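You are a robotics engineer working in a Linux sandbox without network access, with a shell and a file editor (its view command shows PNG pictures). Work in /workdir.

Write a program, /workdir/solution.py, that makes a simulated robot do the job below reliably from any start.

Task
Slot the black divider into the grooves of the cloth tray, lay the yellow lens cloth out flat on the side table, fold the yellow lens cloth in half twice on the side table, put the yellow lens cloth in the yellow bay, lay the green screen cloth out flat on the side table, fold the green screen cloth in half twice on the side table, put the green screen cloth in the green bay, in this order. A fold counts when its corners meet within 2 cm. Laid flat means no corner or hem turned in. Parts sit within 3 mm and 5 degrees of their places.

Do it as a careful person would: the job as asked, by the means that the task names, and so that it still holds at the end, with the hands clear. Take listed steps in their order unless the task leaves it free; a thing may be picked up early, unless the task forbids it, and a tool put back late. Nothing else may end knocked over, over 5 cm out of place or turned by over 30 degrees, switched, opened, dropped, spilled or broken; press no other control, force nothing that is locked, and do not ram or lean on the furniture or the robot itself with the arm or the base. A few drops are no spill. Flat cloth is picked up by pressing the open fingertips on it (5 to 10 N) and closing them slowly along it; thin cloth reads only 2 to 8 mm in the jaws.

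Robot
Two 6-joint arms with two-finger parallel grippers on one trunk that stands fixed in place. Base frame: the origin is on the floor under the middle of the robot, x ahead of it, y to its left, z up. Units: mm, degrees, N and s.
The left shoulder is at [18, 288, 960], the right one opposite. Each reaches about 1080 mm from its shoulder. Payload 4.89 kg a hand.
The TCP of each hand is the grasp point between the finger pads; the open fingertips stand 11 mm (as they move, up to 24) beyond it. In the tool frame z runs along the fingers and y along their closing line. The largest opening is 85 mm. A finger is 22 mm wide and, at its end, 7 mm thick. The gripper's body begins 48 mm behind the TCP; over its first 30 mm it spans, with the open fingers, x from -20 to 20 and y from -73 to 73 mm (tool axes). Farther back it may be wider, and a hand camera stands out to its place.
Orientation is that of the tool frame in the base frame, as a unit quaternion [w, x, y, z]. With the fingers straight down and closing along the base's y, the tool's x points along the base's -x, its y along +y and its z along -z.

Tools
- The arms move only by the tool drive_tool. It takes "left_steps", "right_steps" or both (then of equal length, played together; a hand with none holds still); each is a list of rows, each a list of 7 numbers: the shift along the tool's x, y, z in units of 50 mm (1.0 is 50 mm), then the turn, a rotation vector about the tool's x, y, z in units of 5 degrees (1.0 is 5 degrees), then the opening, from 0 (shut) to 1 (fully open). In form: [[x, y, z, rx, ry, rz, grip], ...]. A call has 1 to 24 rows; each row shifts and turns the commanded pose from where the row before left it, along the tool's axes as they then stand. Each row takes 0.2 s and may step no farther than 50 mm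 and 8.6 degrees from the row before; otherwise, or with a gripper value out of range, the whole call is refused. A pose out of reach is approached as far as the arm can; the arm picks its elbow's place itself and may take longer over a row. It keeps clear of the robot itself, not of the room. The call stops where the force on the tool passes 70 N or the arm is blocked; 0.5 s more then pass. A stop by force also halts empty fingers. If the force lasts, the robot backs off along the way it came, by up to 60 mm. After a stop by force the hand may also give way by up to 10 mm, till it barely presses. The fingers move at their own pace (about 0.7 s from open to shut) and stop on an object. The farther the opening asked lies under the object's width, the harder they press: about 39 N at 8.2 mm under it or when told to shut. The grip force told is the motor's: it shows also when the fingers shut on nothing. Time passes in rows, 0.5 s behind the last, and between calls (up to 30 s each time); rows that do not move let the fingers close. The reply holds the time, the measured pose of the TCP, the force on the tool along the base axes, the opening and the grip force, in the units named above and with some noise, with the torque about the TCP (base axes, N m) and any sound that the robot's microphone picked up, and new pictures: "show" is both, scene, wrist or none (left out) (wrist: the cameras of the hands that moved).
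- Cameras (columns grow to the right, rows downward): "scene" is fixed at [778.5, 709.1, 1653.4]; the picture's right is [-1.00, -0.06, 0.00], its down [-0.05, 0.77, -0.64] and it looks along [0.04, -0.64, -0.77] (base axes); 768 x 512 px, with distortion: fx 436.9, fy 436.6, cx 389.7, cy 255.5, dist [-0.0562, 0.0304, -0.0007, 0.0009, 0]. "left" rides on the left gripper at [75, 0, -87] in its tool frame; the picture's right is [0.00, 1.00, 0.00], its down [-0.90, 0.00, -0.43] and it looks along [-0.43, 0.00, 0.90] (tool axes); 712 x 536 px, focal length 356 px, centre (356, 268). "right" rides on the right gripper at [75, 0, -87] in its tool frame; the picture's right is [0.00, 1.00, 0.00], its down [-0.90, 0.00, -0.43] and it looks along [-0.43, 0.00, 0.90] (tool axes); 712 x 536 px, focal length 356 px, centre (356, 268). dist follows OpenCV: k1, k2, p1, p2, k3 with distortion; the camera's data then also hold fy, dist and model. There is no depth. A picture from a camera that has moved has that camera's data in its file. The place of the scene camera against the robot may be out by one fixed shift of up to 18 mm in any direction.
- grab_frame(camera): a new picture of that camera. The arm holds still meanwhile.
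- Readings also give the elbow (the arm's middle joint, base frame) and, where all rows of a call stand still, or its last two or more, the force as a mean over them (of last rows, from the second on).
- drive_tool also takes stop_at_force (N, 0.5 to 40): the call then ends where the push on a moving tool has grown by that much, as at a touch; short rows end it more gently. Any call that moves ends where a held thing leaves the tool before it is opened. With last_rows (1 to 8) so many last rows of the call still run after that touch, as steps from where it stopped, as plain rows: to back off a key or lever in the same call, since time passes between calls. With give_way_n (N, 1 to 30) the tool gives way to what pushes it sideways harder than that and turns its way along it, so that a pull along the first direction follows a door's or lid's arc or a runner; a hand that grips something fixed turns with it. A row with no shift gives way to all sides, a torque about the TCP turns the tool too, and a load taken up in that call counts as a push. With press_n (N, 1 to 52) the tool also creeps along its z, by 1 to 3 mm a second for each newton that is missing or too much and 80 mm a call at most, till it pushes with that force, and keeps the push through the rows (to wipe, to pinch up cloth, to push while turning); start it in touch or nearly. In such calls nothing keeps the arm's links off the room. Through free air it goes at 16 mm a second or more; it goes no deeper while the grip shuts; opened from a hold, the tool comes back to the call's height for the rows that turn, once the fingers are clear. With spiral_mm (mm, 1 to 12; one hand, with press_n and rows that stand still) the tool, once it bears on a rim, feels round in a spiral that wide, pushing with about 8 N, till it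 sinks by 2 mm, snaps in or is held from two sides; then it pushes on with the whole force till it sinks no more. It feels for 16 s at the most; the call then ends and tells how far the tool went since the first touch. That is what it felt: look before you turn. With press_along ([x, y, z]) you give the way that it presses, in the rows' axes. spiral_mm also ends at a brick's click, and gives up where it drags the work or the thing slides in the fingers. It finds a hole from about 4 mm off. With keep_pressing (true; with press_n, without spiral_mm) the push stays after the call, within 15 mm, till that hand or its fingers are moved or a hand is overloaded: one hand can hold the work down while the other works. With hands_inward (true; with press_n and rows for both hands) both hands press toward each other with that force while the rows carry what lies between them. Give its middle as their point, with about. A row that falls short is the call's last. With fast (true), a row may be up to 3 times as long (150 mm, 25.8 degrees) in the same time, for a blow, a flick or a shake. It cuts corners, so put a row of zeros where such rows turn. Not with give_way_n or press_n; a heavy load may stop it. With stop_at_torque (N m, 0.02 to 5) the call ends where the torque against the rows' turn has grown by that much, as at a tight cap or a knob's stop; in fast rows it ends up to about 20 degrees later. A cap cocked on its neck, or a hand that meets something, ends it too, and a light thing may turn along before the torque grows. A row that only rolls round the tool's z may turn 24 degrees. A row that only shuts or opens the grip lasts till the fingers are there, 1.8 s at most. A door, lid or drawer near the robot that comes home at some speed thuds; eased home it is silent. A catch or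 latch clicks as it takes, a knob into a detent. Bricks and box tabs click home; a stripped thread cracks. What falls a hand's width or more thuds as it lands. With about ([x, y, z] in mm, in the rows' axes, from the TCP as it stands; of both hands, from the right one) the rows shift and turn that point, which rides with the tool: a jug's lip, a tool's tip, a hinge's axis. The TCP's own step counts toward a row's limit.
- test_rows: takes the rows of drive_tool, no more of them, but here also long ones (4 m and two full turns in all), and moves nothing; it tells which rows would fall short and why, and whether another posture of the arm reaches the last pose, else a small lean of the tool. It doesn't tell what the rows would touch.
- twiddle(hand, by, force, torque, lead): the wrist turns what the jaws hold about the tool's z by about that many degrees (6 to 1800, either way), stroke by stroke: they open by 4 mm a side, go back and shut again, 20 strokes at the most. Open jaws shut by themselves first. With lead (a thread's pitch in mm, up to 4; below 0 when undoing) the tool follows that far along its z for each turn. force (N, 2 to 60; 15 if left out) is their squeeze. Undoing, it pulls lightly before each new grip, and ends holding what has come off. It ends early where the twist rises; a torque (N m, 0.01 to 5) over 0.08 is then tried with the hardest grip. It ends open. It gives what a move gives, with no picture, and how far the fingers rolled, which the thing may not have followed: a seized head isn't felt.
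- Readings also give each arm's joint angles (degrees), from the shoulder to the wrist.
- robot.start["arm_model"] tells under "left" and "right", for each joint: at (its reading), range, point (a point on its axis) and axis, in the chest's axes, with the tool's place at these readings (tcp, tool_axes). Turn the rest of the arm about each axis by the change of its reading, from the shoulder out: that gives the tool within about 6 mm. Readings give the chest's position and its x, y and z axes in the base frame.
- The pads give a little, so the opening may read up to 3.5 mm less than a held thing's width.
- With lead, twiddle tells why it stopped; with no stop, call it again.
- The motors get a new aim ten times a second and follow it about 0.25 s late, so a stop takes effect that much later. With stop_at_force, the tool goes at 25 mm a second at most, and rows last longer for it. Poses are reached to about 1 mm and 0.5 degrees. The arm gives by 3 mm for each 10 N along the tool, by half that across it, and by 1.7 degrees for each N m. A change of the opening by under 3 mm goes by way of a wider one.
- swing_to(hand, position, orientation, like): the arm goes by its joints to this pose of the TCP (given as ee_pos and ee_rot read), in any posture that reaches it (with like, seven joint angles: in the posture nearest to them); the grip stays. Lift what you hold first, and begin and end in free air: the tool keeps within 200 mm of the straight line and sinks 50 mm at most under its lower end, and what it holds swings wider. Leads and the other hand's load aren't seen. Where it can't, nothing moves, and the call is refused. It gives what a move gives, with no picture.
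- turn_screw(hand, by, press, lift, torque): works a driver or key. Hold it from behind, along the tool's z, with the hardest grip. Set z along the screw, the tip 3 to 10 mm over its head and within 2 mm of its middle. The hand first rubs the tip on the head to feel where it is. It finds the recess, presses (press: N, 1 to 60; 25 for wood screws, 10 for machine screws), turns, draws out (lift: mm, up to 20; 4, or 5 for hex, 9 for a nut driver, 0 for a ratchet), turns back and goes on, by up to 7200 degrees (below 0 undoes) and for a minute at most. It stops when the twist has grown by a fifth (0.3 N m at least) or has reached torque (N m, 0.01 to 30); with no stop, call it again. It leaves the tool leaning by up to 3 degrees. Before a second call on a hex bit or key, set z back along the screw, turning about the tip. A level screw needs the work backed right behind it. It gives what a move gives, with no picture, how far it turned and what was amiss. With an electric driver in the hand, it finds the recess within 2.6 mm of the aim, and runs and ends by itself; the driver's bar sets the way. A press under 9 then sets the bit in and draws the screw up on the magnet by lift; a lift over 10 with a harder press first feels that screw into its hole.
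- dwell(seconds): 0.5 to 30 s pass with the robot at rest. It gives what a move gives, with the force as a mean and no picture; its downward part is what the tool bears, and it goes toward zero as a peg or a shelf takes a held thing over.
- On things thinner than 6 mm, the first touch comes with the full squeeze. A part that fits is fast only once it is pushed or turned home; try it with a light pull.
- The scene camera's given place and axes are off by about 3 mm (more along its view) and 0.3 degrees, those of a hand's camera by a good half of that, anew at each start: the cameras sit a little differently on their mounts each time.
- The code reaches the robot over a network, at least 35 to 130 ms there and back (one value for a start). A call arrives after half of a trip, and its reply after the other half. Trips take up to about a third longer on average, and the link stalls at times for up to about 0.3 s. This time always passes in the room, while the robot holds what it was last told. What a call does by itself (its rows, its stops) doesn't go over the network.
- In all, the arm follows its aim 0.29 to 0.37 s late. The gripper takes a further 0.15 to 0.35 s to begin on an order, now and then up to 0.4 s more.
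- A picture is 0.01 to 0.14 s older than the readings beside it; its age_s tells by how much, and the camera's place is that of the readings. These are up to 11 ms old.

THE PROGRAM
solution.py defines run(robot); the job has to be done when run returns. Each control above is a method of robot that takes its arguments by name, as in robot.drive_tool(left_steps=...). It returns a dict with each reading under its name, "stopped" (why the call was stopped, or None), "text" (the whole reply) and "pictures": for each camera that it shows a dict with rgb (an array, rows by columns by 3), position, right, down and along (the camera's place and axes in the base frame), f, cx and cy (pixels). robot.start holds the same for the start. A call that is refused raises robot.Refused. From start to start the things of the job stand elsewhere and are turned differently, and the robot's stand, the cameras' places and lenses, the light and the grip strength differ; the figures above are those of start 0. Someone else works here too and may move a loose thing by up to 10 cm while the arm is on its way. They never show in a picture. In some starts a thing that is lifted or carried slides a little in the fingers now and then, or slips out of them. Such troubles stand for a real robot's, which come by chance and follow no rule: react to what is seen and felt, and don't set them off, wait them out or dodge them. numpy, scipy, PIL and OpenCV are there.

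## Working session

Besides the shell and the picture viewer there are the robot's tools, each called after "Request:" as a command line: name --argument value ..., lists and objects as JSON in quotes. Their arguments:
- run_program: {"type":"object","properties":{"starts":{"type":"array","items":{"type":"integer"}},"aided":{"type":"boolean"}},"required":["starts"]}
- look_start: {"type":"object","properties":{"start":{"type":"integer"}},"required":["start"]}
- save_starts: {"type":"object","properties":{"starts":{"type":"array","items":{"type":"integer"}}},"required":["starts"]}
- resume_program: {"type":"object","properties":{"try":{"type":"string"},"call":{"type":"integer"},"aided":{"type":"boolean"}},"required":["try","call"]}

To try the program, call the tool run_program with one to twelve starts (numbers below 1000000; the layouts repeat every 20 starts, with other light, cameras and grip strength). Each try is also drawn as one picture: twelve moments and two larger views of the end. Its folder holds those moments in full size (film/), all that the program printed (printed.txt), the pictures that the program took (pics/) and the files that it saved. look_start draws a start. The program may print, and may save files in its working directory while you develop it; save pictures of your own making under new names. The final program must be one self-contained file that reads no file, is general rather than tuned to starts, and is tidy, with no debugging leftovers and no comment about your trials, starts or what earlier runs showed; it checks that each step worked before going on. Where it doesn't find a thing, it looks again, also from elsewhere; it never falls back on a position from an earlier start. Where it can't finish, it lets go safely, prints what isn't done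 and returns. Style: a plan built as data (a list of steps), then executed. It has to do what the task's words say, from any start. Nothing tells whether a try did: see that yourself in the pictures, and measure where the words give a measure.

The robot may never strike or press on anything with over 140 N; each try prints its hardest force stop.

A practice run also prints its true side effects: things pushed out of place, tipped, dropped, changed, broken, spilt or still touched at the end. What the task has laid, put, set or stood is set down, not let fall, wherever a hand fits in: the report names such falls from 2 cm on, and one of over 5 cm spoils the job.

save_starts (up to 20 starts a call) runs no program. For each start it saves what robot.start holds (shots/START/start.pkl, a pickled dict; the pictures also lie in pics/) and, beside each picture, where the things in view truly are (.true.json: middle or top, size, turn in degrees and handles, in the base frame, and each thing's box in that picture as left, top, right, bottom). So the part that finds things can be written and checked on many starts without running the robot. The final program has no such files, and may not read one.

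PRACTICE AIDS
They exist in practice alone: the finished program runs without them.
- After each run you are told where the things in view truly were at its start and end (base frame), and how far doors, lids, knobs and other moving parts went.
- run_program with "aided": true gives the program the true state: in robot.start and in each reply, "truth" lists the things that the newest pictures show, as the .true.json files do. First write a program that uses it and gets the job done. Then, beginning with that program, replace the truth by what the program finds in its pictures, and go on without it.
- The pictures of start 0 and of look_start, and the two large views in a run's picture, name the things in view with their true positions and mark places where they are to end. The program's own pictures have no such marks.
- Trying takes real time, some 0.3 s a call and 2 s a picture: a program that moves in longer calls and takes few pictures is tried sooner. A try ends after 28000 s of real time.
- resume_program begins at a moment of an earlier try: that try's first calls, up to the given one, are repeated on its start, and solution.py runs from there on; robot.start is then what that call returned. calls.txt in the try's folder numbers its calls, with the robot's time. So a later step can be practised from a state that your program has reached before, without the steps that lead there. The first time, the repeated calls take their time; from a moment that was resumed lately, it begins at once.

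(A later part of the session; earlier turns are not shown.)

View /tmp/bay.png

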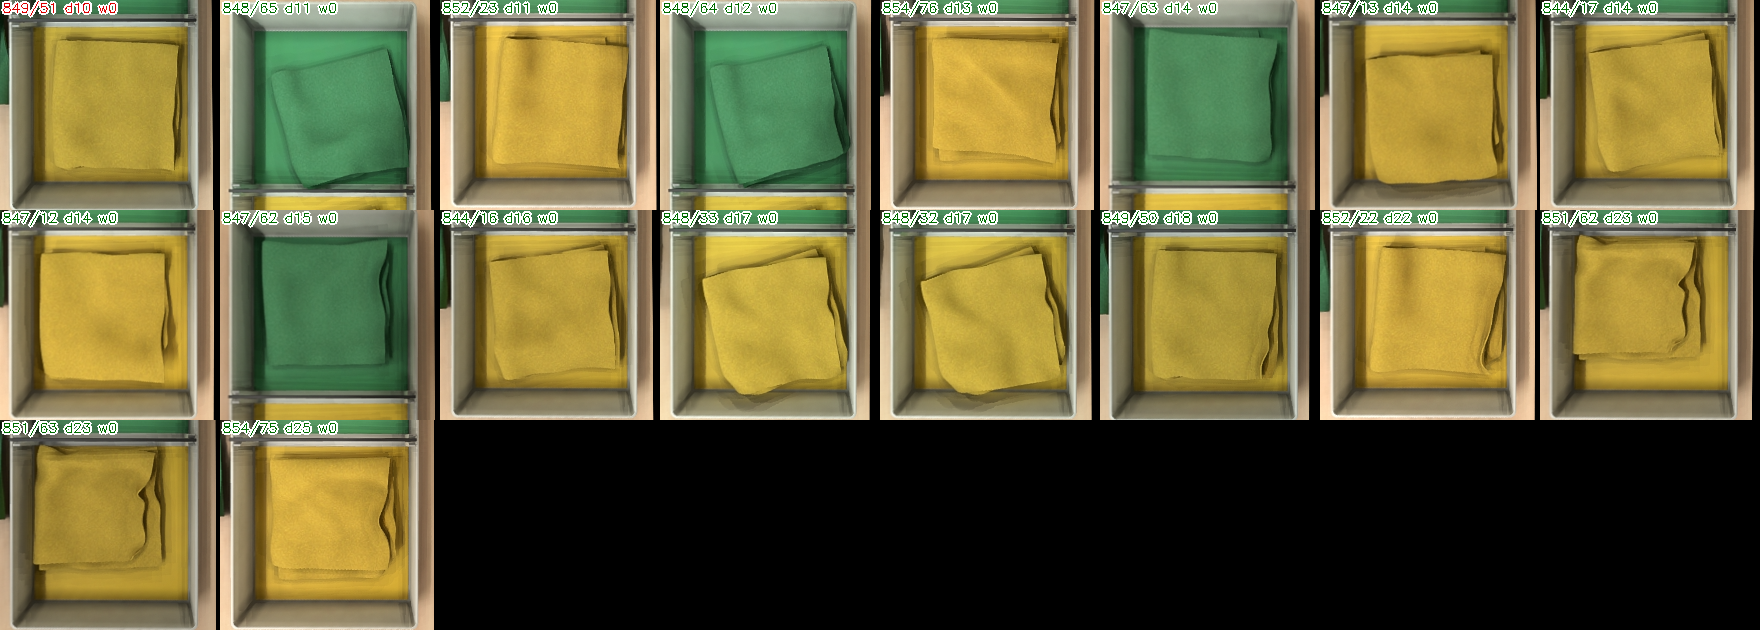

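```bash
cd /workdir; grep -n "BAY" runs/029_*/log.txt | cut -c1-120; grep -n -A40 "JOB" runs/029_start849/log.txt | cut -c1-220; grep -n "STAND\|  line" runs/029_start849/log.txt | cut -c1-220
```

```text
runs/029_start844/log.txt:231:BAY 150 131 fill 0.81
runs/029_start847/log.txt:182:BAY 147 137 fill 0.87
runs/029_start847/log.txt:786:BAY 148 135 fill 0.87
runs/029_start848/log.txt:463:BAY 150 140 fill 0.80
runs/029_start848/log.txt:798:BAY 140 132 fill 0.77
runs/029_start849/log.txt:613:BAY 152 139 fill 0.79
runs/029_start851/log.txt:786:BAY 134 121 fill 0.89
runs/029_start852/log.txt:297:BAY 143 140 fill 0.79
runs/029_start854/log.txt:921:BAY 145 133 fill 0.82
930:JOB 8 clk 1601 real 4417
931-STEP slide the divider's stand back 0 clk 1601
932-#650 t4421 clk 1604.6 L[13] [642, 312, 914] e1 F[0.1, -0.1, 0.3] g85.2 R[13] [617, -407, 1023] e2 F[-0.2, 0.6, -0.3] g84.9
933-  line ([641.0, 312.0], 159, 6)
934-STAND Box(middle=array([641.02056885, 312.00860596]), way=array([-0.01652667,  0.99986343]), length=159.06103515625, width=5.619203567504883)
935-#651 t4422 clk 1606.4 L[5] [642, 347, 782] e1 F[-0.2, 0.6, -0.1] g55.2
936-#652 t4423 clk 1607.9 L[4] [639, 347, 767] e1 F[1.1, 0.7, 0.2] g55.2
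937-#653 t4424 clk 1609.6 L[2] [639, 347, 767] e2 F[-0.8, -0.3, 2.7] g40.4
938-#654 t4434 clk 1615.0 L[29] [645, -151, 768] e82 F[0.2, 1.5, 0.7] g40.4
939-#655 t4439 clk 1616.6 L[29] [721, -176, 768] e2 F[-1.8, 0.3, 2.2] g39.9
940-#656 t4443 clk 1618.3 L[1] [721, -175, 768] e2 F[0.6, 1.1, -0.5] g54.9
941-#657 t4446 clk 1619.5 L[3] [720, -176, 837] e2 F[-0.4, -0.2, -0.1] g54.9
942-#658 t4449 clk 1621.0 L[4] [721, -210, 913] e1 F[-0.1, -0.6, -0.1] g85.3
943-  line ([718.2, -226.0], 129, 6)
944-#659 t4451 clk 1622.4 L[3] [716, -223, 914] e1 F[-0.1, -0.1, -0.2] g85.3
945-  line None
946-#660 t4455 clk 1625.8 L[13] [688, 193, 1152] e4 F[0.4, -0.1, -0.1] g85.3 R[13] [691, -189, 1153] e2 F[-0.3, 0.0, -0.3] g85.1
947-#661 t4459 clk 1629.6 L[13] [715, -220, 915] e3 F[-0.1, -0.3, -0.2] g85.3 R[13] [616, -405, 1024] e1 F[-0.7, 0.4, 0.2] g85.3
948-  line None
949-#662 t4464 clk 1634.0 L[16] [762, 319, 1172] e3 F[-0.2, 0.1, 0.3] g85.3 R[16] [758, -319, 1175] e2 F[0.2, 0.0, 0.3] g85.3
950-#663 t4469 clk 1638.5 L[16] [712, -215, 913] e3 F[-0.4, 0.0, 0.7] g85.3 R[16] [619, -407, 1025] e2 F[0.7, -0.5, 0.3] g85.3
951-  line ([718.0, -225.0], 131, 6)
952-#664 t4471 clk 1639.7 L[2] [717, -222, 914] e2 F[0.5, -0.2, -0.3] g85.3
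953-  line None
954-#665 t4475 clk 1643.3 L[13] [644, 118, 1134] e4 F[0.3, 0.2, -0.7] g85.3 R[13] [641, -119, 1135] e2 F[-0.4, 0.0, -0.1] g85.3
955-#666 t4479 clk 1645.7 L[6] [715, 252, 1214] e5 F[-1.0, 1.1, 0.2] g85.3 R[6] [718, -251, 1213] e2 F[1.4, 0.1, 1.0] g85.3
956-SETBACK the divider's stand is not in view
957-STEP slide the divider's stand back 1 clk 1646
958-#667 t4485 clk 1649.8 L[15] [723, -214, 916] e5 F[0.2, -0.2, -0.7] g85.3 R[15] [616, -406, 1024] e2 F[1.0, -0.4, -0.7] g85.3
959-  line None
960-#668 t4489 clk 1653.5 L[13] [689, 191, 1155] e2 F[-0.1, -0.2, 0.1] g85.3 R[13] [689, -189, 1153] e2 F[-0.3, -0.1, 0.2] g85.3
961-#669 t4492 clk 1655.8 L[6] [760, 322, 1174] e2 F[-0.3, -0.1, -0.1] g85.3 R[6] [760, -321, 1177] e3 F[-0.1, 0.8, -0.5] g85.3
962-#670 t4497 clk 1660.1 L[16] [715, -215, 909] e5 F[-0.8, -0.7, 0.9] g85.3 R[16] [619, -404, 1019] e5 F[0.9, 0.2, -0.1] g85.3
963-  line None
964-#671 t4501 clk 1663.5 L[13] [640, 118, 1130] e4 F[-0.5, 0.3, -0.8] g85.3 R[13] [641, -118, 1133] e3 F[-0.2, -0.2, 0.2] g85.3
965-#672 t4505 clk 1667.2 L[13] [722, -220, 915] e5 F[-1.0, 0.4, 0.1] g85.3 R[13] [620, -407, 1024] e3 F[-0.9, -0.4, 0.2] g85.3
966-  line None
967-#673 t4509 clk 1671.1 L[15] [713, 248, 1215] e7 F[0.4, -0.4, -0.1] g85.3 R[15] [719, -249, 1214] e1 F[0.8, 0.0, 0.0] g85.3
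968-#674 t4514 clk 1675.2 L[15] [717, -220, 912] e3 F[-0.4, -1.0, -0.1] g85.3 R[15] [617, -404, 1024] e2 F[-0.6, 0.5, 0.1] g85.3
969-  line None
970-SETBACK the divider's stand is not in view
19:  line ([724.2, -210.5], 160, 6)
55:  line ([721.7, -212.0], 159, 6)
56:STAND Box(middle=array([ 721.71350098, -212.00579834]), way=array([0.02726273, 0.9996283 ]), length=159.13211059570312, width=5.643727779388428)
65:  line ([641.2, 312.5], 160, 6)
67:  line ([640.9, 312.5], 160, 6)
68:STAND Box(middle=array([640.90002441, 312.49856567]), way=array([-0.01428426,  0.99989797]), length=160.04090881347656, width=5.699520587921143)
933:  line ([641.0, 312.0], 159, 6)
934:STAND Box(middle=array([641.02056885, 312.00860596]), way=array([-0.01652667,  0.99986343]), length=159.06103515625, width=5.619203567504883)
943:  line ([718.2, -226.0], 129, 6)
945:  line None
948:  line None
951:  line ([718.0, -225.0], 131, 6)
953:  line None
959:  line None
963:  line None
966:  line None
969:  line None
972:  line ([718.2, -225.5], 128, 6)
974:  line None
979:  line None
984:  line ([718.3, -226.0], 129, 6)
986:  line None
990:  line None
994:  line None
997:  line ([718.4, -225.5], 130, 6)
999:  line None
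1003:  line None
1006:  line None
1009:  line ([718.5, -225.0], 131, 6)
1010:STAND Box(middle=array([ 718.47399902, -225.02526855]), way=array([0.01709147, 0.99985393]), length=131.0151824951172, width=6.17018461227417)
```

```bash
cd /workdir; for s in 844 851 852; do grep -n -B8 "fell short" runs/029_start$s/log.txt | cut -c1-260; echo; done
```

```text
273-#192 t1490 clk 502.9 L[5] [879, 93, 784] e0 F[0.0, -0.3, 0.9] g22.8 R[5] [880, -272, 784] e0 F[-0.2, 0.2, -0.6] g21.8
274-#193 t1491 clk 504.4 L[4] [880, 92, 838] e1 F[-0.1, -0.6, 0.1] g59.9 R[4] [879, -272, 838] e1 F[-0.2, 0.7, -0.5] g59.9
275-#194 t1496 clk 509.0 L[19] [751, 47, 1073] e1 F[0.8, 0.1, 0.2] g85.1 R[19] [752, -172, 1074] e1 F[1.1, 0.1, 0.2] g84.6
276-  view d21 look side 185 sides [1187, 280, 253, 845] miss [852.6, 38.5, 6.8, 12.2] stray 82.9 crease 3.4 8.9 mid [818.0, -68.0] flaws [0.0, 0.0, np.float64(5.0), np.float64(28.4)]
277-STEP lay the green cloth out flat 1 clk 509
278-NOTE relay
279-#195 t1501 clk 514.6 L[25] [701, -58, 833] e65 F[0.1, -0.1, 0.2] g46.0 R[25] [849, -221, 841] e73 F[-0.1, -0.1, -0.4] g45.9 || right hand out of reach, approached as far as the arm can: row 22 (row 22: joint 6 at its end (1 is at the shoulder); short by 8.
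280-#196 t1502 clk 515.6 L[25] [701, -57, 825] e57 F[0.0, 0.1, 0.1] g46.0 R[25] [849, -221, 832] e64 F[0.1, -0.2, 0.2] g45.9
281:SETBACK an arm fell short

136-STEP lay the yellow cloth out flat 2 clk 231
137-NOTE relay
138-#94 t601 clk 236.1 L[21] [699, -17, 766] e1 F[-0.4, 0.7, -0.7] g46.2 R[21] [865, -156, 766] e3 F[0.6, 0.3, 0.3] g46.6
139-#95 t606 clk 237.5 L[3] [700, -18, 762] e5 F[-2.2, 0.8, 9.3] g47.1 R[3] [865, -156, 763] e6 F[-1.6, -1.4, 7.9] g46.6
140-#96 t622 clk 240.8 L[12] [723, -18, 765] e24 F[-1.4, -0.6, 5.8] g1.9 R[12] [854, -136, 765] e21 F[0.9, -2.6, 7.4] g2.5
141-#97 t629 clk 242.2 L[3] [724, -19, 781] e4 F[0.9, 0.2, -0.6] g1.9 R[3] [854, -136, 781] e5 F[-0.3, 0.9, 0.3] g2.1
142-PINCH lay_out [('l', 1.9, 1.9), ('r', 2.5, 2.1)]
143-#98 t635 clk 243.5 L[16] [717, -10, 828] e188 F[0.8, -0.3, -0.7] g1.9 R[16] [830, -141, 815] e241 F[0.1, 0.2, -0.2] g2.1 || right hand out of reach, approached as far as the arm can: row 3 (row 3: joint 6 at its end (1 is at the shoulder); short by 16.0 mm
144:SETBACK an arm fell short

139-STEP lay the yellow cloth out flat 2 clk 231
140-NOTE relay
141-#96 t621 clk 236.9 L[23] [693, -48, 768] e2 F[0.5, 0.1, 0.5] g46.0 R[23] [874, -139, 767] e3 F[1.1, 0.6, -0.5] g45.9
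142-#97 t626 clk 238.3 L[3] [693, -48, 763] e5 F[-1.5, 0.9, 6.1] g46.2 R[3] [874, -139, 762] e6 F[-1.8, -0.9, 8.7] g46.9
143-#98 t641 clk 241.4 L[12] [716, -44, 765] e25 F[-2.0, -0.2, 6.9] g1.9 R[12] [869, -119, 765] e24 F[0.6, -1.7, 6.5] g2.8
144-#99 t650 clk 243.0 L[3] [717, -45, 782] e3 F[-0.6, -1.0, 0.3] g1.9 R[3] [868, -118, 782] e4 F[-0.4, -0.3, 0.6] g2.8
145-PINCH lay_out [('l', 1.9, 1.9), ('r', 2.8, 2.8)]
146-#100 t657 clk 243.9 L[14] [714, -41, 800] e221 F[1.0, 0.0, -0.1] g1.9 R[14] [868, -118, 781] e292 F[0.8, -0.1, -0.1] g2.8 || right hand out of reach, approached as far as the arm can: row 1 (row 1: joint 6 at its end (1 is at the shoulder); short by 21.0 m
147:SETBACK an arm fell short
```

```bash
cd /workdir; cat dev/tiles.py; python dev/tiles.py 029 half /tmp/h29.png; python dev/tiles.py 026 half /tmp/h26.png; diff dev/old/cloth_026.py dev/cloth.py | head -150
```

```text
import sys,glob,re,cv2,numpy as np
# tiles.py batch half|quarter out  -- first view after each fold
items=[]
for d in sorted(glob.glob('runs/%s_*'%sys.argv[1])):
    L=open(d+'/log.txt').read().split('\n'); tag=None
    key='PINCH fold_toward' if sys.argv[2]=='half' else 'PINCH fold_across'
    for i,l in enumerate(L):
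        if l.startswith(key): tag=' '.join(x[5:] for x in L[i-6:i+8] if x.startswith('VARY'))+' '+' '.join(re.findall(r', ([\d.]+)\)',l))
        p=l.split()
        if tag and p[:1]==['view'] and p[2]==sys.argv[2]:
            f=glob.glob(d+'/%s_%s*'%(p[1],p[2]))
            nxt=next((x for x in L[i:] if x.startswith('STEP')),'')
            ok=('again' in nxt) if sys.argv[2]=='half' else ('put the' in nxt)
            if f: items.append((tag,d[-3:],ok,f[0]))
            tag=None
items.sort(key=lambda t:t[0][:2].strip() if t[0][0]!=' ' else ''); ims=[]
for t,s,ok,f in items:
    im=cv2.imread(f); im=(im[:,10:320] if sys.argv[2]=='half' else im[:,110:330]).copy()
    cv2.putText(im,'%s %s %s'%(s,f.split('/')[-1][:3],t),(4,14),0,.45,(0,110,0) if ok else (0,0,200),1); ims.append(im)
n=1600//ims[0].shape[1]; ims+=[ims[0]*0]*(-len(ims)%n)
cv2.imwrite(sys.argv[3],np.vstack([np.hstack(ims[i:i+n]) for i in range(0,len(ims),n)]))
80a81,84
>     def is_smooth(self, margin):
>         """No hem or sharp wrinkle shows farther than the margin from the outline."""
>         return (self.creases[grown(self.region, -margin)] > 4).sum() < 20
> 
82c86
<         """Layers that do not meet make the outline wider than half the cloth."""
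---
>         """Layers that do not meet make the outline wider than half the cloth, or show a hem well inside it."""
84c88,89
<         return bool(np.all((excess < ((7, 12, 7, 12), (7, 12, 12, 7))[times - 1]) & (excess > -15))) and self.stray < 14
---
>         least, most = (((-9, -14) * 2, (5.5, 13) * 2), (-9, (6, 12, 12, 6.5)))[times - 1]
>         return bool(np.all((least < excess) & (excess < most))) and self.stray < 12 and self.is_smooth(20 if times == 1 else 28)
91c96,98
< OVERHANG, SCOOP = 34.0, 58.0  # a packet is clamped where it juts over the table's edge, with the tool leaning so far
---
> UPPER_LAYER = (30.0, 22.0)  # a pinch that leaves the layers beneath: its opening, and how far inside the hem it is set
> TWO_LAYERS = 5.3  # a pinch of two layers keeps the jaws at least this far apart
> OVERHANG, SCOOP = 30.0, 58.0  # a packet is clamped where it juts over the table's edge, with the tool leaning so far
105c112
<         self.best, self.mends, self.clearings, self.bunched = 0.0, 0, 0, []
---
>         self.best, self.mends, self.clearings, self.searches, self.bunched = 0.0, 0, 0, 0, []
148c155
<     def pinch_poses(self, hand, grip, opening=OPENING):
---
>     def pinch_poses(self, hand, grip, opening=OPENING, tilt=TILT):
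150c157
<         return [self.at(hand, middle, height, grip.yaw, level_jaws=True, lean=-TILT * grip.out) for height in (70, 4)]
---
>         return [self.at(hand, middle, height, grip.yaw, level_jaws=True, lean=-tilt * grip.out) for height in (70, 4)]
165c172
<     def pinch(self, grips, opening=OPENING):
---
>     def pinch(self, grips, opening=OPENING, tilt=TILT):
168c175
<         poses = {h: self.pinch_poses(h, grip, opening) for h, grip in grips.items()}
---
>         poses = {h: self.pinch_poses(h, grip, opening, tilt) for h, grip in grips.items()}
177,178c184,185
<     def grasp(self, grips, opening=OPENING):
<         if not self.pinch(grips, opening):
---
>     def grasp(self, grips, *how):
>         if not self.pinch(grips, *how):
181c188
<     def iron(self, grips):
---
>     def iron(self, grips, stroke=66.0, top=0.0):
183,184c190,191
<         arms, self.view, stroke = self.arms, None, 66.0
<         poses = {h: [self.at(h, grip.edge, height, grip.yaw, level_jaws=True, lean=2 * grip.out) for height in (45, 5)]
---
>         arms, self.view = self.arms, None
>         poses = {h: [self.at(h, grip.edge, top + height, grip.yaw, level_jaws=True, lean=2 * grip.out) for height in (45, 5)]
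227c234
<         opening, inside = (30.0, 22.0) if len(self.bunched) % 3 == 2 else (40.0, 0.0)
---
>         opening, inside = UPPER_LAYER if len(self.bunched) % 3 == 2 else (40.0, 0.0)
359a367,369
>         self.searches = 0 if view else self.searches + 1
>         if self.searches > 7:
>             raise Hopeless(f"the {self.colour} cloth is lost")
374c384,385
<             self.grasp(grips)
---
>             opening, inside = UPPER_LAYER if view.side < 0.75 * CLOTH else (OPENING, 0.0)
>             self.grasp({h: grip._replace(edge=grip.edge - inside * grip.out) for h, grip in grips.items()}, opening)
392c403
<     def arch(self, starts, ends, peak, last, angles):
---
>     def arch(self, starts, ends, peak, last, angles, leans=None):
397,398c408,409
<             stages.append({h: self.at(h, p + share * (ends[h][0] - p), height, yaw + share * wrap(ends[h][1] - yaw))
<                            for h, (p, yaw) in starts.items()})
---
>             stages.append({h: self.at(h, p + share * (ends[h][0] - p), height, yaw + share * wrap(ends[h][1] - yaw),
>                                       lean=leans[h] * share ** 4 if leans else (0, 0)) for h, (p, yaw) in starts.items()})
416c427
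<         ends = {h: (grip.edge - (5, 0), grip.yaw) for h, grip in near.items()}
---
>         ends = {h: (grip.edge - (5, 3), grip.yaw) for h, grip in near.items()}
421,422c432,434
<         arms.move(*self.arch(starts, ends, 80, 12, (162, 180)), step=12, holding=HANDS)
<         self.table.let_go({h: 45 * grip.out for h, grip in near.items()})
---
>         leans = {h: -60 * grip.out for h, grip in near.items()}
>         arms.move(*self.arch(starts, ends, 80, 16, (156, 168, 180), leans), step=12, holding=HANDS)
>         self.table.let_go({h: 40 * grip.out for h, grip in near.items()}, wider=13, climb=22)
431,433c443,450
<         arms, hand, grip, goal = self.arms, "left", self.left_end(), self.view.quad[[0, 1]].mean(0)
<         self.grasp({hand: grip})
<         start, end = (arms.tip(hand)[:2], grip.yaw), (goal + (DEPTH - 5) * grip.out, grip.yaw)
---
>         arms, hand, grip, goal = self.arms, "right", self.left_end(), self.view.quad[[0, 1]].mean(0)
>         opening, tilt = vary("G", (46.0, 3.0), (46.0, 4.5), (54.0, 3.7))  #D
>         self.grasp({hand: grip}, opening, tilt)
>         if arms.gap(hand) < TWO_LAYERS:
>             arms.move({hand: arms.shifted(hand, -9 * UP)})
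>             self.table.let_go({hand: 40 * grip.out})
>             raise Setback("the pinch caught only one layer")
>         start, end = (arms.tip(hand)[:2], grip.yaw), (goal + (opening - BITE - 6) * grip.out, grip.yaw)
435c452
<         self.table.let_go({hand: -50 * grip.out})
---
>         self.table.let_go({hand: -(opening + 4) * grip.out})
442c459
<             self.view = self.see([table.close_look("right" if times == 2 else "left", place, 160 + higher, 0)], 3.5 * times)
---
>             self.view = self.see([table.close_look("right", place, 160 + higher, 0)], 3.5 * times)
450c467
<         return bool(self.inspect(times)) and self.view.is_folded(times) and (times == 2 or self.can_pinch({"left": self.left_end()}))
---
>         return bool(self.inspect(times)) and self.view.is_folded(times) and (times == 2 or self.can_pinch({"right": self.left_end()}))
455c472
<         """Slide the packet a little over the table's front edge; gives its outline there."""
---
>         """Slide the packet a little over the table's front edge; gives its four corners' place, but for the droop, and its diagonal."""
457,459c474,480
<         near, far = view.quad[[0, 3]].mean(0), view.quad[[1, 2]].mean(0)
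<         goal = table.edge - OVERHANG + far[0] - view.quad[0, 0]
<         if far[0] > goal + 4:
---
>         for _ in range(4):
>             far, way = view.quad[[1, 2]].mean(0), unit(view.quad[1] + view.quad[2] - view.quad[0] - view.quad[3])
>             corners = view.quad[1] - (CLOTH / 2 - 2) * way
>             push = corners[0] - table.edge + OVERHANG
>             say("  push %.1f" % push)  #D
>             if push < 6:
>                 return corners, unit(way + across(way))
462c483
<             arms.move({hand: arms.shifted(hand, (goal + 11 - arms.tip(hand)[0], 0, 0))}, step=8, press_n=3)
---
>             arms.move({hand: arms.shifted(hand, (far[0] + 10 - push - arms.tip(hand)[0], 0, 0))}, step=8, press_n=3)
464c485,486
<         return self.peek(hand, (table.edge + 45, near[1])).quad
---
>             view = self.peek(hand, (table.edge + 45, far[1]))
>         raise Setback("the packet does not slide to the table's edge")
466,472c488,492
<     def take_packet(self, quad):
<         """Clamp the four corners where they jut over the table's edge, one finger from below, and lift the packet by them."""
<         arms, table, hand = self.arms, self.table, "right"
<         inward = unit(quad[2] - quad[0])
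<         place, yaw = quad[0] + inward * (table.edge - 7 - quad[0, 0]) / inward[0], jaw_yaw(inward, 135)
<         if not 27 < (place - quad[0]) @ inward < 55:
<             raise Setback("the packet does not lie at the table's edge")
---
>     def take_packet(self, corners, inward):
```

View /tmp/h29.png

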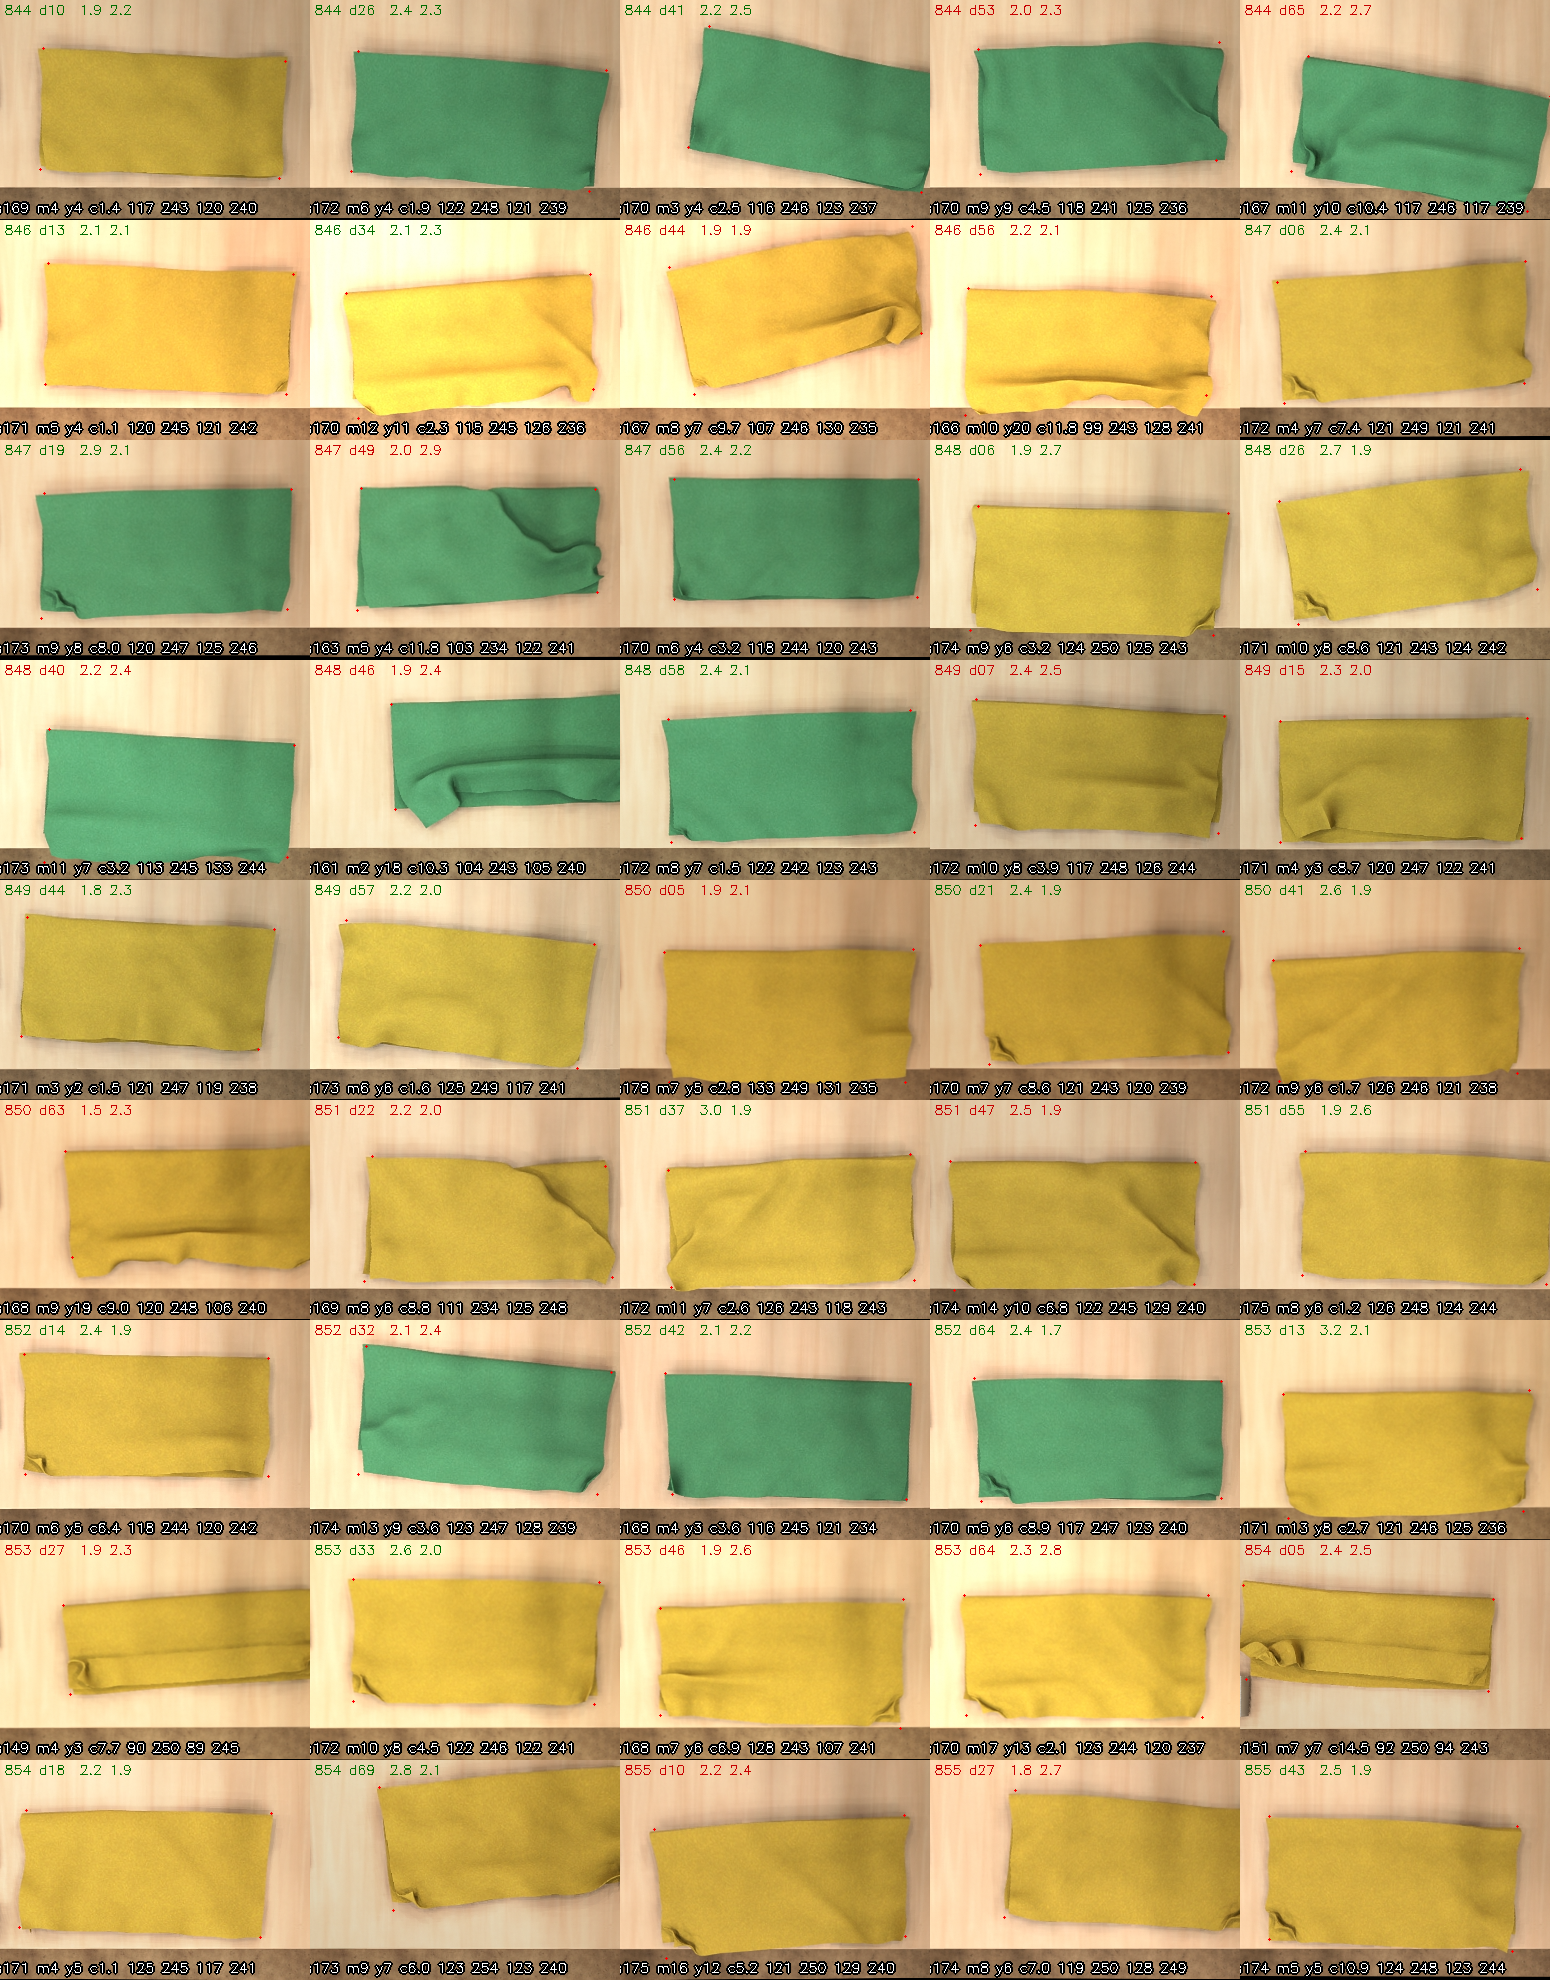

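```bash
cd /workdir; cat dev/f1s.py; python dev/f1s.py 029 | cut -c1-200; python dev/f1s.py 026 | cut -c1-200
```

```text
import glob,re,sys,numpy as np
R=[]
for d in sorted(sum([glob.glob('/workdir/runs/%s_*'%b) for b in sys.argv[1:]],[])):
    L=open(d+'/log.txt').read().split('\n')
    for i,l in enumerate(L):
        if l.startswith('PINCH fold_toward'):
            seg=L[i:i+20]; v=[x for x in seg if ' half side' in x]; c=[x for x in seg if x.startswith('#')]
            if not v or len(c)<4: continue
            prev=[x for x in L[:i] if ' look side' in x][-1]
            P=lambda x:[np.array(eval(a)) for a in re.findall(r'\] (\[.*?\]) e',x)]; F=lambda x:[np.array(eval(a)) for a in re.findall(r'F(\[.*?\])',x)]
            try:
                t=[(F(x)[1][1]-F(x)[0][1])/2 for x in (c[0],c[1])]; w=[P(x)[0][1]-P(x)[1][1] for x in (L[i-1],c[1])]
            except IndexError: continue
            s=eval(re.search(r'sides (\[.*?\])',v[0]).group(1)); m=lambda x:np.array(eval(re.search(r'mid (\[.*?\])',x).group(1)))
            dm=m(v[0])-m(prev); cr=float(re.search(r'crease [\d.]+ ([\d.]+)',v[0]).group(1)); tag=' '.join(x[5:] for x in L[i-6:i+8] if x.startswith('VARY F'))
            bad=max(s[0],s[2])>126 or min(s[0],s[2])<115
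            R.append((t[1],'%s %s %s T%.1f %.1f w%d %d %s dm %s c%.0f %s'%(tag,d[-3:],v[0].split()[1],*t,*w,s,dm,cr,'BAD' if bad else '')))
for t,x in sorted(R): print(x)
 846 d44 T-0.1 -0.7 w190 211 [107, 246, 130, 235] dm [-60.  -9.] c10 BAD
 855 d43 T-0.4 -0.7 w186 223 [124, 248, 123, 244] dm [-64.   1.] c11 
 853 d33 T0.5 -0.6 w192 218 [122, 246, 122, 241] dm [-64.   4.] c4 
 846 d34 T0.1 -0.6 w185 216 [115, 245, 126, 236] dm [-75.  -8.] c2 
 853 d46 T0.4 -0.5 w190 215 [128, 243, 107, 241] dm [-66.  -3.] c7 BAD
 844 d41 T-0.3 -0.4 w188 214 [116, 246, 123, 237] dm [-77. -18.] c2 
 846 d13 T0.5 -0.4 w191 217 [120, 245, 121, 242] dm [-64.   0.] c1 
 848 d06 T-0.2 -0.4 w184 219 [124, 250, 125, 243] dm [-68.  -7.] c3 
 850 d05 T0.8 -0.4 w190 216 [133, 249, 131, 235] dm [-79.  -5.] c3 BAD
 852 d42 T-0.6 -0.4 w188 216 [116, 245, 121, 234] dm [-64.  -2.] c4 
 848 d26 T-0.3 -0.3 w184 212 [121, 243, 124, 242] dm [-63.  -5.] c9 
 851 d47 T0.1 -0.3 w180 207 [122, 245, 129, 240] dm [-77.   3.] c7 BAD
 844 d53 T0.6 -0.3 w189 215 [118, 241, 125, 236] dm [-63.  -6.] c4 
 846 d56 T0.8 -0.2 w185 215 [99, 243, 128, 241] dm [-76.   2.] c12 BAD
 854 d18 T-0.8 -0.2 w191 213 [125, 245, 117, 241] dm [-61.   7.] c1 
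 852 d14 T-0.8 -0.2 w188 221 [118, 244, 120, 242] dm [-60.   3.] c6 
 849 d15 T0.5 -0.2 w195 218 [120, 247, 122, 241] dm [-60.   2.] c9 
 849 d57 T0.1 -0.1 w189 216 [125, 249, 117, 241] dm [-64.   7.] c2 
 851 d22 T0.8 -0.1 w183 221 [111, 234, 125, 248] dm [-67.  -4.] c9 BAD
 847 d49 T0.4 -0.1 w184 218 [103, 234, 122, 241] dm [-64.  -4.] c12 BAD
 848 d40 T-0.3 -0.1 w182 222 [113, 245, 133, 244] dm [-75.  -2.] c3 BAD
 849 d07 T0.1 -0.1 w188 218 [117, 248, 126, 244] dm [-73.  -2.] c4 
 850 d63 T0.2 -0.1 w192 215 [120, 248, 106, 240] dm [-71.  -5.] c9 BAD
 844 d65 T-0.2 0.0 w185 217 [117, 246, 117, 239] dm [-74. -14.] c10 
 849 d44 T0.0 0.0 w186 221 [121, 247, 119, 238] dm [-60.   5.] c2 
 853 d13 T0.3 0.0 w184 217 [121, 246, 125, 236] dm [-73.   0.] c3 
 848 d46 T-0.6 0.1 w189 218 [104, 243, 105, 240] dm [-62. -13.] c10 BAD
 855 d10 T-0.3 0.1 w182 222 [121, 250, 129, 240] dm [-69.   1.] c5 BAD
 853 d64 T0.2 0.1 w185 215 [123, 244, 120, 237] dm [-69.   2.] c2 
 844 d10 T0.1 0.2 w187 217 [117, 243, 120, 240] dm [-56.  -3.] c1 
 844 d26 T-0.1 0.2 w183 220 [122, 248, 121, 239] dm [-61.  -5.] c2 
 850 d41 T-0.1 0.2 w183 219 [126, 246, 121, 238] dm [-79.  16.] c2 
 847 d06 T0.1 0.2 w193 218 [121, 249, 121, 241] dm [-62.   0.] c7 
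 851 d55 T-0.2 0.2 w192 222 [126, 248, 124, 244] dm [-69.  -6.] c1 
 852 d64 T-0.2 0.2 w189 219 [117, 247, 123, 240] dm [-62.   0.] c9 
 853 d27 T2.0 0.3 w188 218 [90, 250, 89, 245] dm [-74.  -4.] c8 BAD
 847 d19 T0.8 0.3 w182 221 [120, 247, 125, 246] dm [-62.  -1.] c8 
 854 d69 T0.6 0.3 w188 218 [123, 254, 123, 240] dm [-59.  -3.] c6 
 852 d32 T0.3 0.4 w188 217 [123, 247, 128, 239] dm [-75.   6.] c4 BAD
 847 d56 T0.0 0.4 w189 219 [118, 244, 120, 243] dm [-62.  -2.] c3 
 855 d27 T-0.1 0.6 w184 219 [119, 250, 128, 249] dm [-68.  -7.] c7 BAD
 851 d37 T0.3 0.7 w191 223 [126, 243, 118, 243] dm [-72.   1.] c3 
 848 d58 T-0.0 0.8 w187 222 [122, 242, 123, 243] dm [-58.  -5.] c2 
 850 d21 T0.2 0.9 w190 217 [121, 243, 120, 239] dm [-59.  -7.] c9 
 854 d05 T4.1 1.5 w182 219 [92, 250, 94, 243] dm [-70.  11.] c14 BAD
 831 d58 T0.3 -0.8 w184 183 [111, 246, 123, 242] dm [-64. -14.] c9 BAD
 827 d27 T-0.2 -0.4 w185 184 [123, 246, 121, 240] dm [-60.   3.] c7 
 829 d39 T-0.1 -0.4 w191 190 [117, 249, 123, 240] dm [-67. -11.] c2 
 822 d19 T0.1 -0.3 w182 191 [134, 247, 130, 244] dm [-75.   0.] c1 BAD
 820 d29 T0.1 -0.3 w185 193 [119, 249, 122, 242] dm [-59.   9.] c2 
 820 d57 T-0.1 -0.3 w192 190 [127, 247, 115, 247] dm [-76.   7.] c9 BAD
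 823 d07 T0.1 -0.3 w188 190 [124, 251, 125, 243] dm [-71.   3.] c2 
 821 d08 T1.1 -0.2 w184 190 [124, 250, 124, 240] dm [-64.  -4.] c1 
 820 d07 T0.0 -0.1 w189 191 [120, 251, 121, 244] dm [-62.   5.] c1 
 831 d34 T0.0 -0.1 w185 188 [120, 248, 120, 245] dm [-63.  -5.] c2 
 823 d17 T-0.2 -0.1 w184 187 [124, 251, 121, 244] dm [-61.  11.] c1 
 826 d31 T0.3 -0.1 w186 188 [120, 246, 125, 241] dm [-63.   2.] c7 
 829 d21 T0.5 -0.0 w185 185 [120, 241, 120, 245] dm [-67.  -7.] c5 
 830 d36 T-0.7 0.0 w190 186 [116, 242, 118, 241] dm [-61.  -2.] c2 
 831 d50 T0.1 0.0 w189 187 [119, 250, 139, 242] dm [-80.   3.] c2 BAD
 820 d45 T1.0 0.0 w184 189 [123, 256, 122, 237] dm [-70.   4.] c4 
 824 d38 T-0.5 0.1 w188 189 [120, 246, 119, 239] dm [-59.   4.] c1 
 825 d13 T-0.7 0.1 w190 187 [122, 250, 120, 243] dm [-64.   1.] c1 
 821 d25 T0.2 0.1 w183 188 [127, 246, 108, 240] dm [-72.   0.] c3 BAD
 823 d36 T-0.1 0.1 w180 176 [112, 240, 126, 239] dm [-61.  -7.] c8 BAD
 822 d28 T0.2 0.1 w195 188 [114, 246, 131, 248] dm [-73.  -5.] c7 BAD
 824 d24 T0.1 0.1 w189 190 [121, 247, 121, 240] dm [-59.  -2.] c1 
 827 d05 T0.7 0.1 w183 182 [124, 253, 122, 238] dm [-61.   1.] c6 
 831 d05 T-0.1 0.1 w182 190 [123, 249, 123, 244] dm [-62.   0.] c2 
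 830 d10 T-0.1 0.2 w190 185 [118, 245, 123, 237] dm [-61.   0.] c1 
 824 d07 T-0.2 0.2 w193 190 [119, 250, 122, 243] dm [-61.  -1.] c1 
 828 d05 T-0.1 0.2 w195 192 [109, 245, 133, 242] dm [-76.   8.] c9 BAD
 826 d13 T-0.2 0.4 w190 186 [126, 247, 122, 244] dm [-68. -12.] c6 
 826 d51 T0.0 0.4 w183 186 [121, 247, 134, 244] dm [-87.  19.] c7 BAD
 825 d49 T0.2 0.5 w189 189 [127, 249, 119, 245] dm [-68.   3.] c1 BAD
 826 d27 T0.7 0.5 w187 187 [114, 244, 134, 248] dm [-77.  11.] c2 BAD
 822 d34 T-0.3 0.6 w187 187 [124, 250, 120, 241] dm [-63.  -2.] c1 
 823 d58 T-0.5 0.6 w191 191 [117, 257, 124, 243] dm [-65.  -2.] c6 
 828 d17 T0.2 0.7 w189 190 [123, 250, 122, 243] dm [-66.   1.] c2 
 825 d33 T-0.4 0.8 w184 192 [122, 246, 119, 249] dm [-70.  -5.] c1 
 830 d25 T0.1 0.8 w191 185 [118, 246, 130, 236] dm [-82. -11.] c2 BAD
 831 d18 T0.6 0.8 w183 188 [120, 244, 120, 250] dm [-63.  -5.] c2 
 823 d25 T1.4 2.0 w186 189 [105, 250, 107, 246] dm [-77.   9.] c16 BAD
 820 d18 T2.4 4.3 w188 190 [124, 250, 100, 243] dm [-94.  35.] c3 BAD
```

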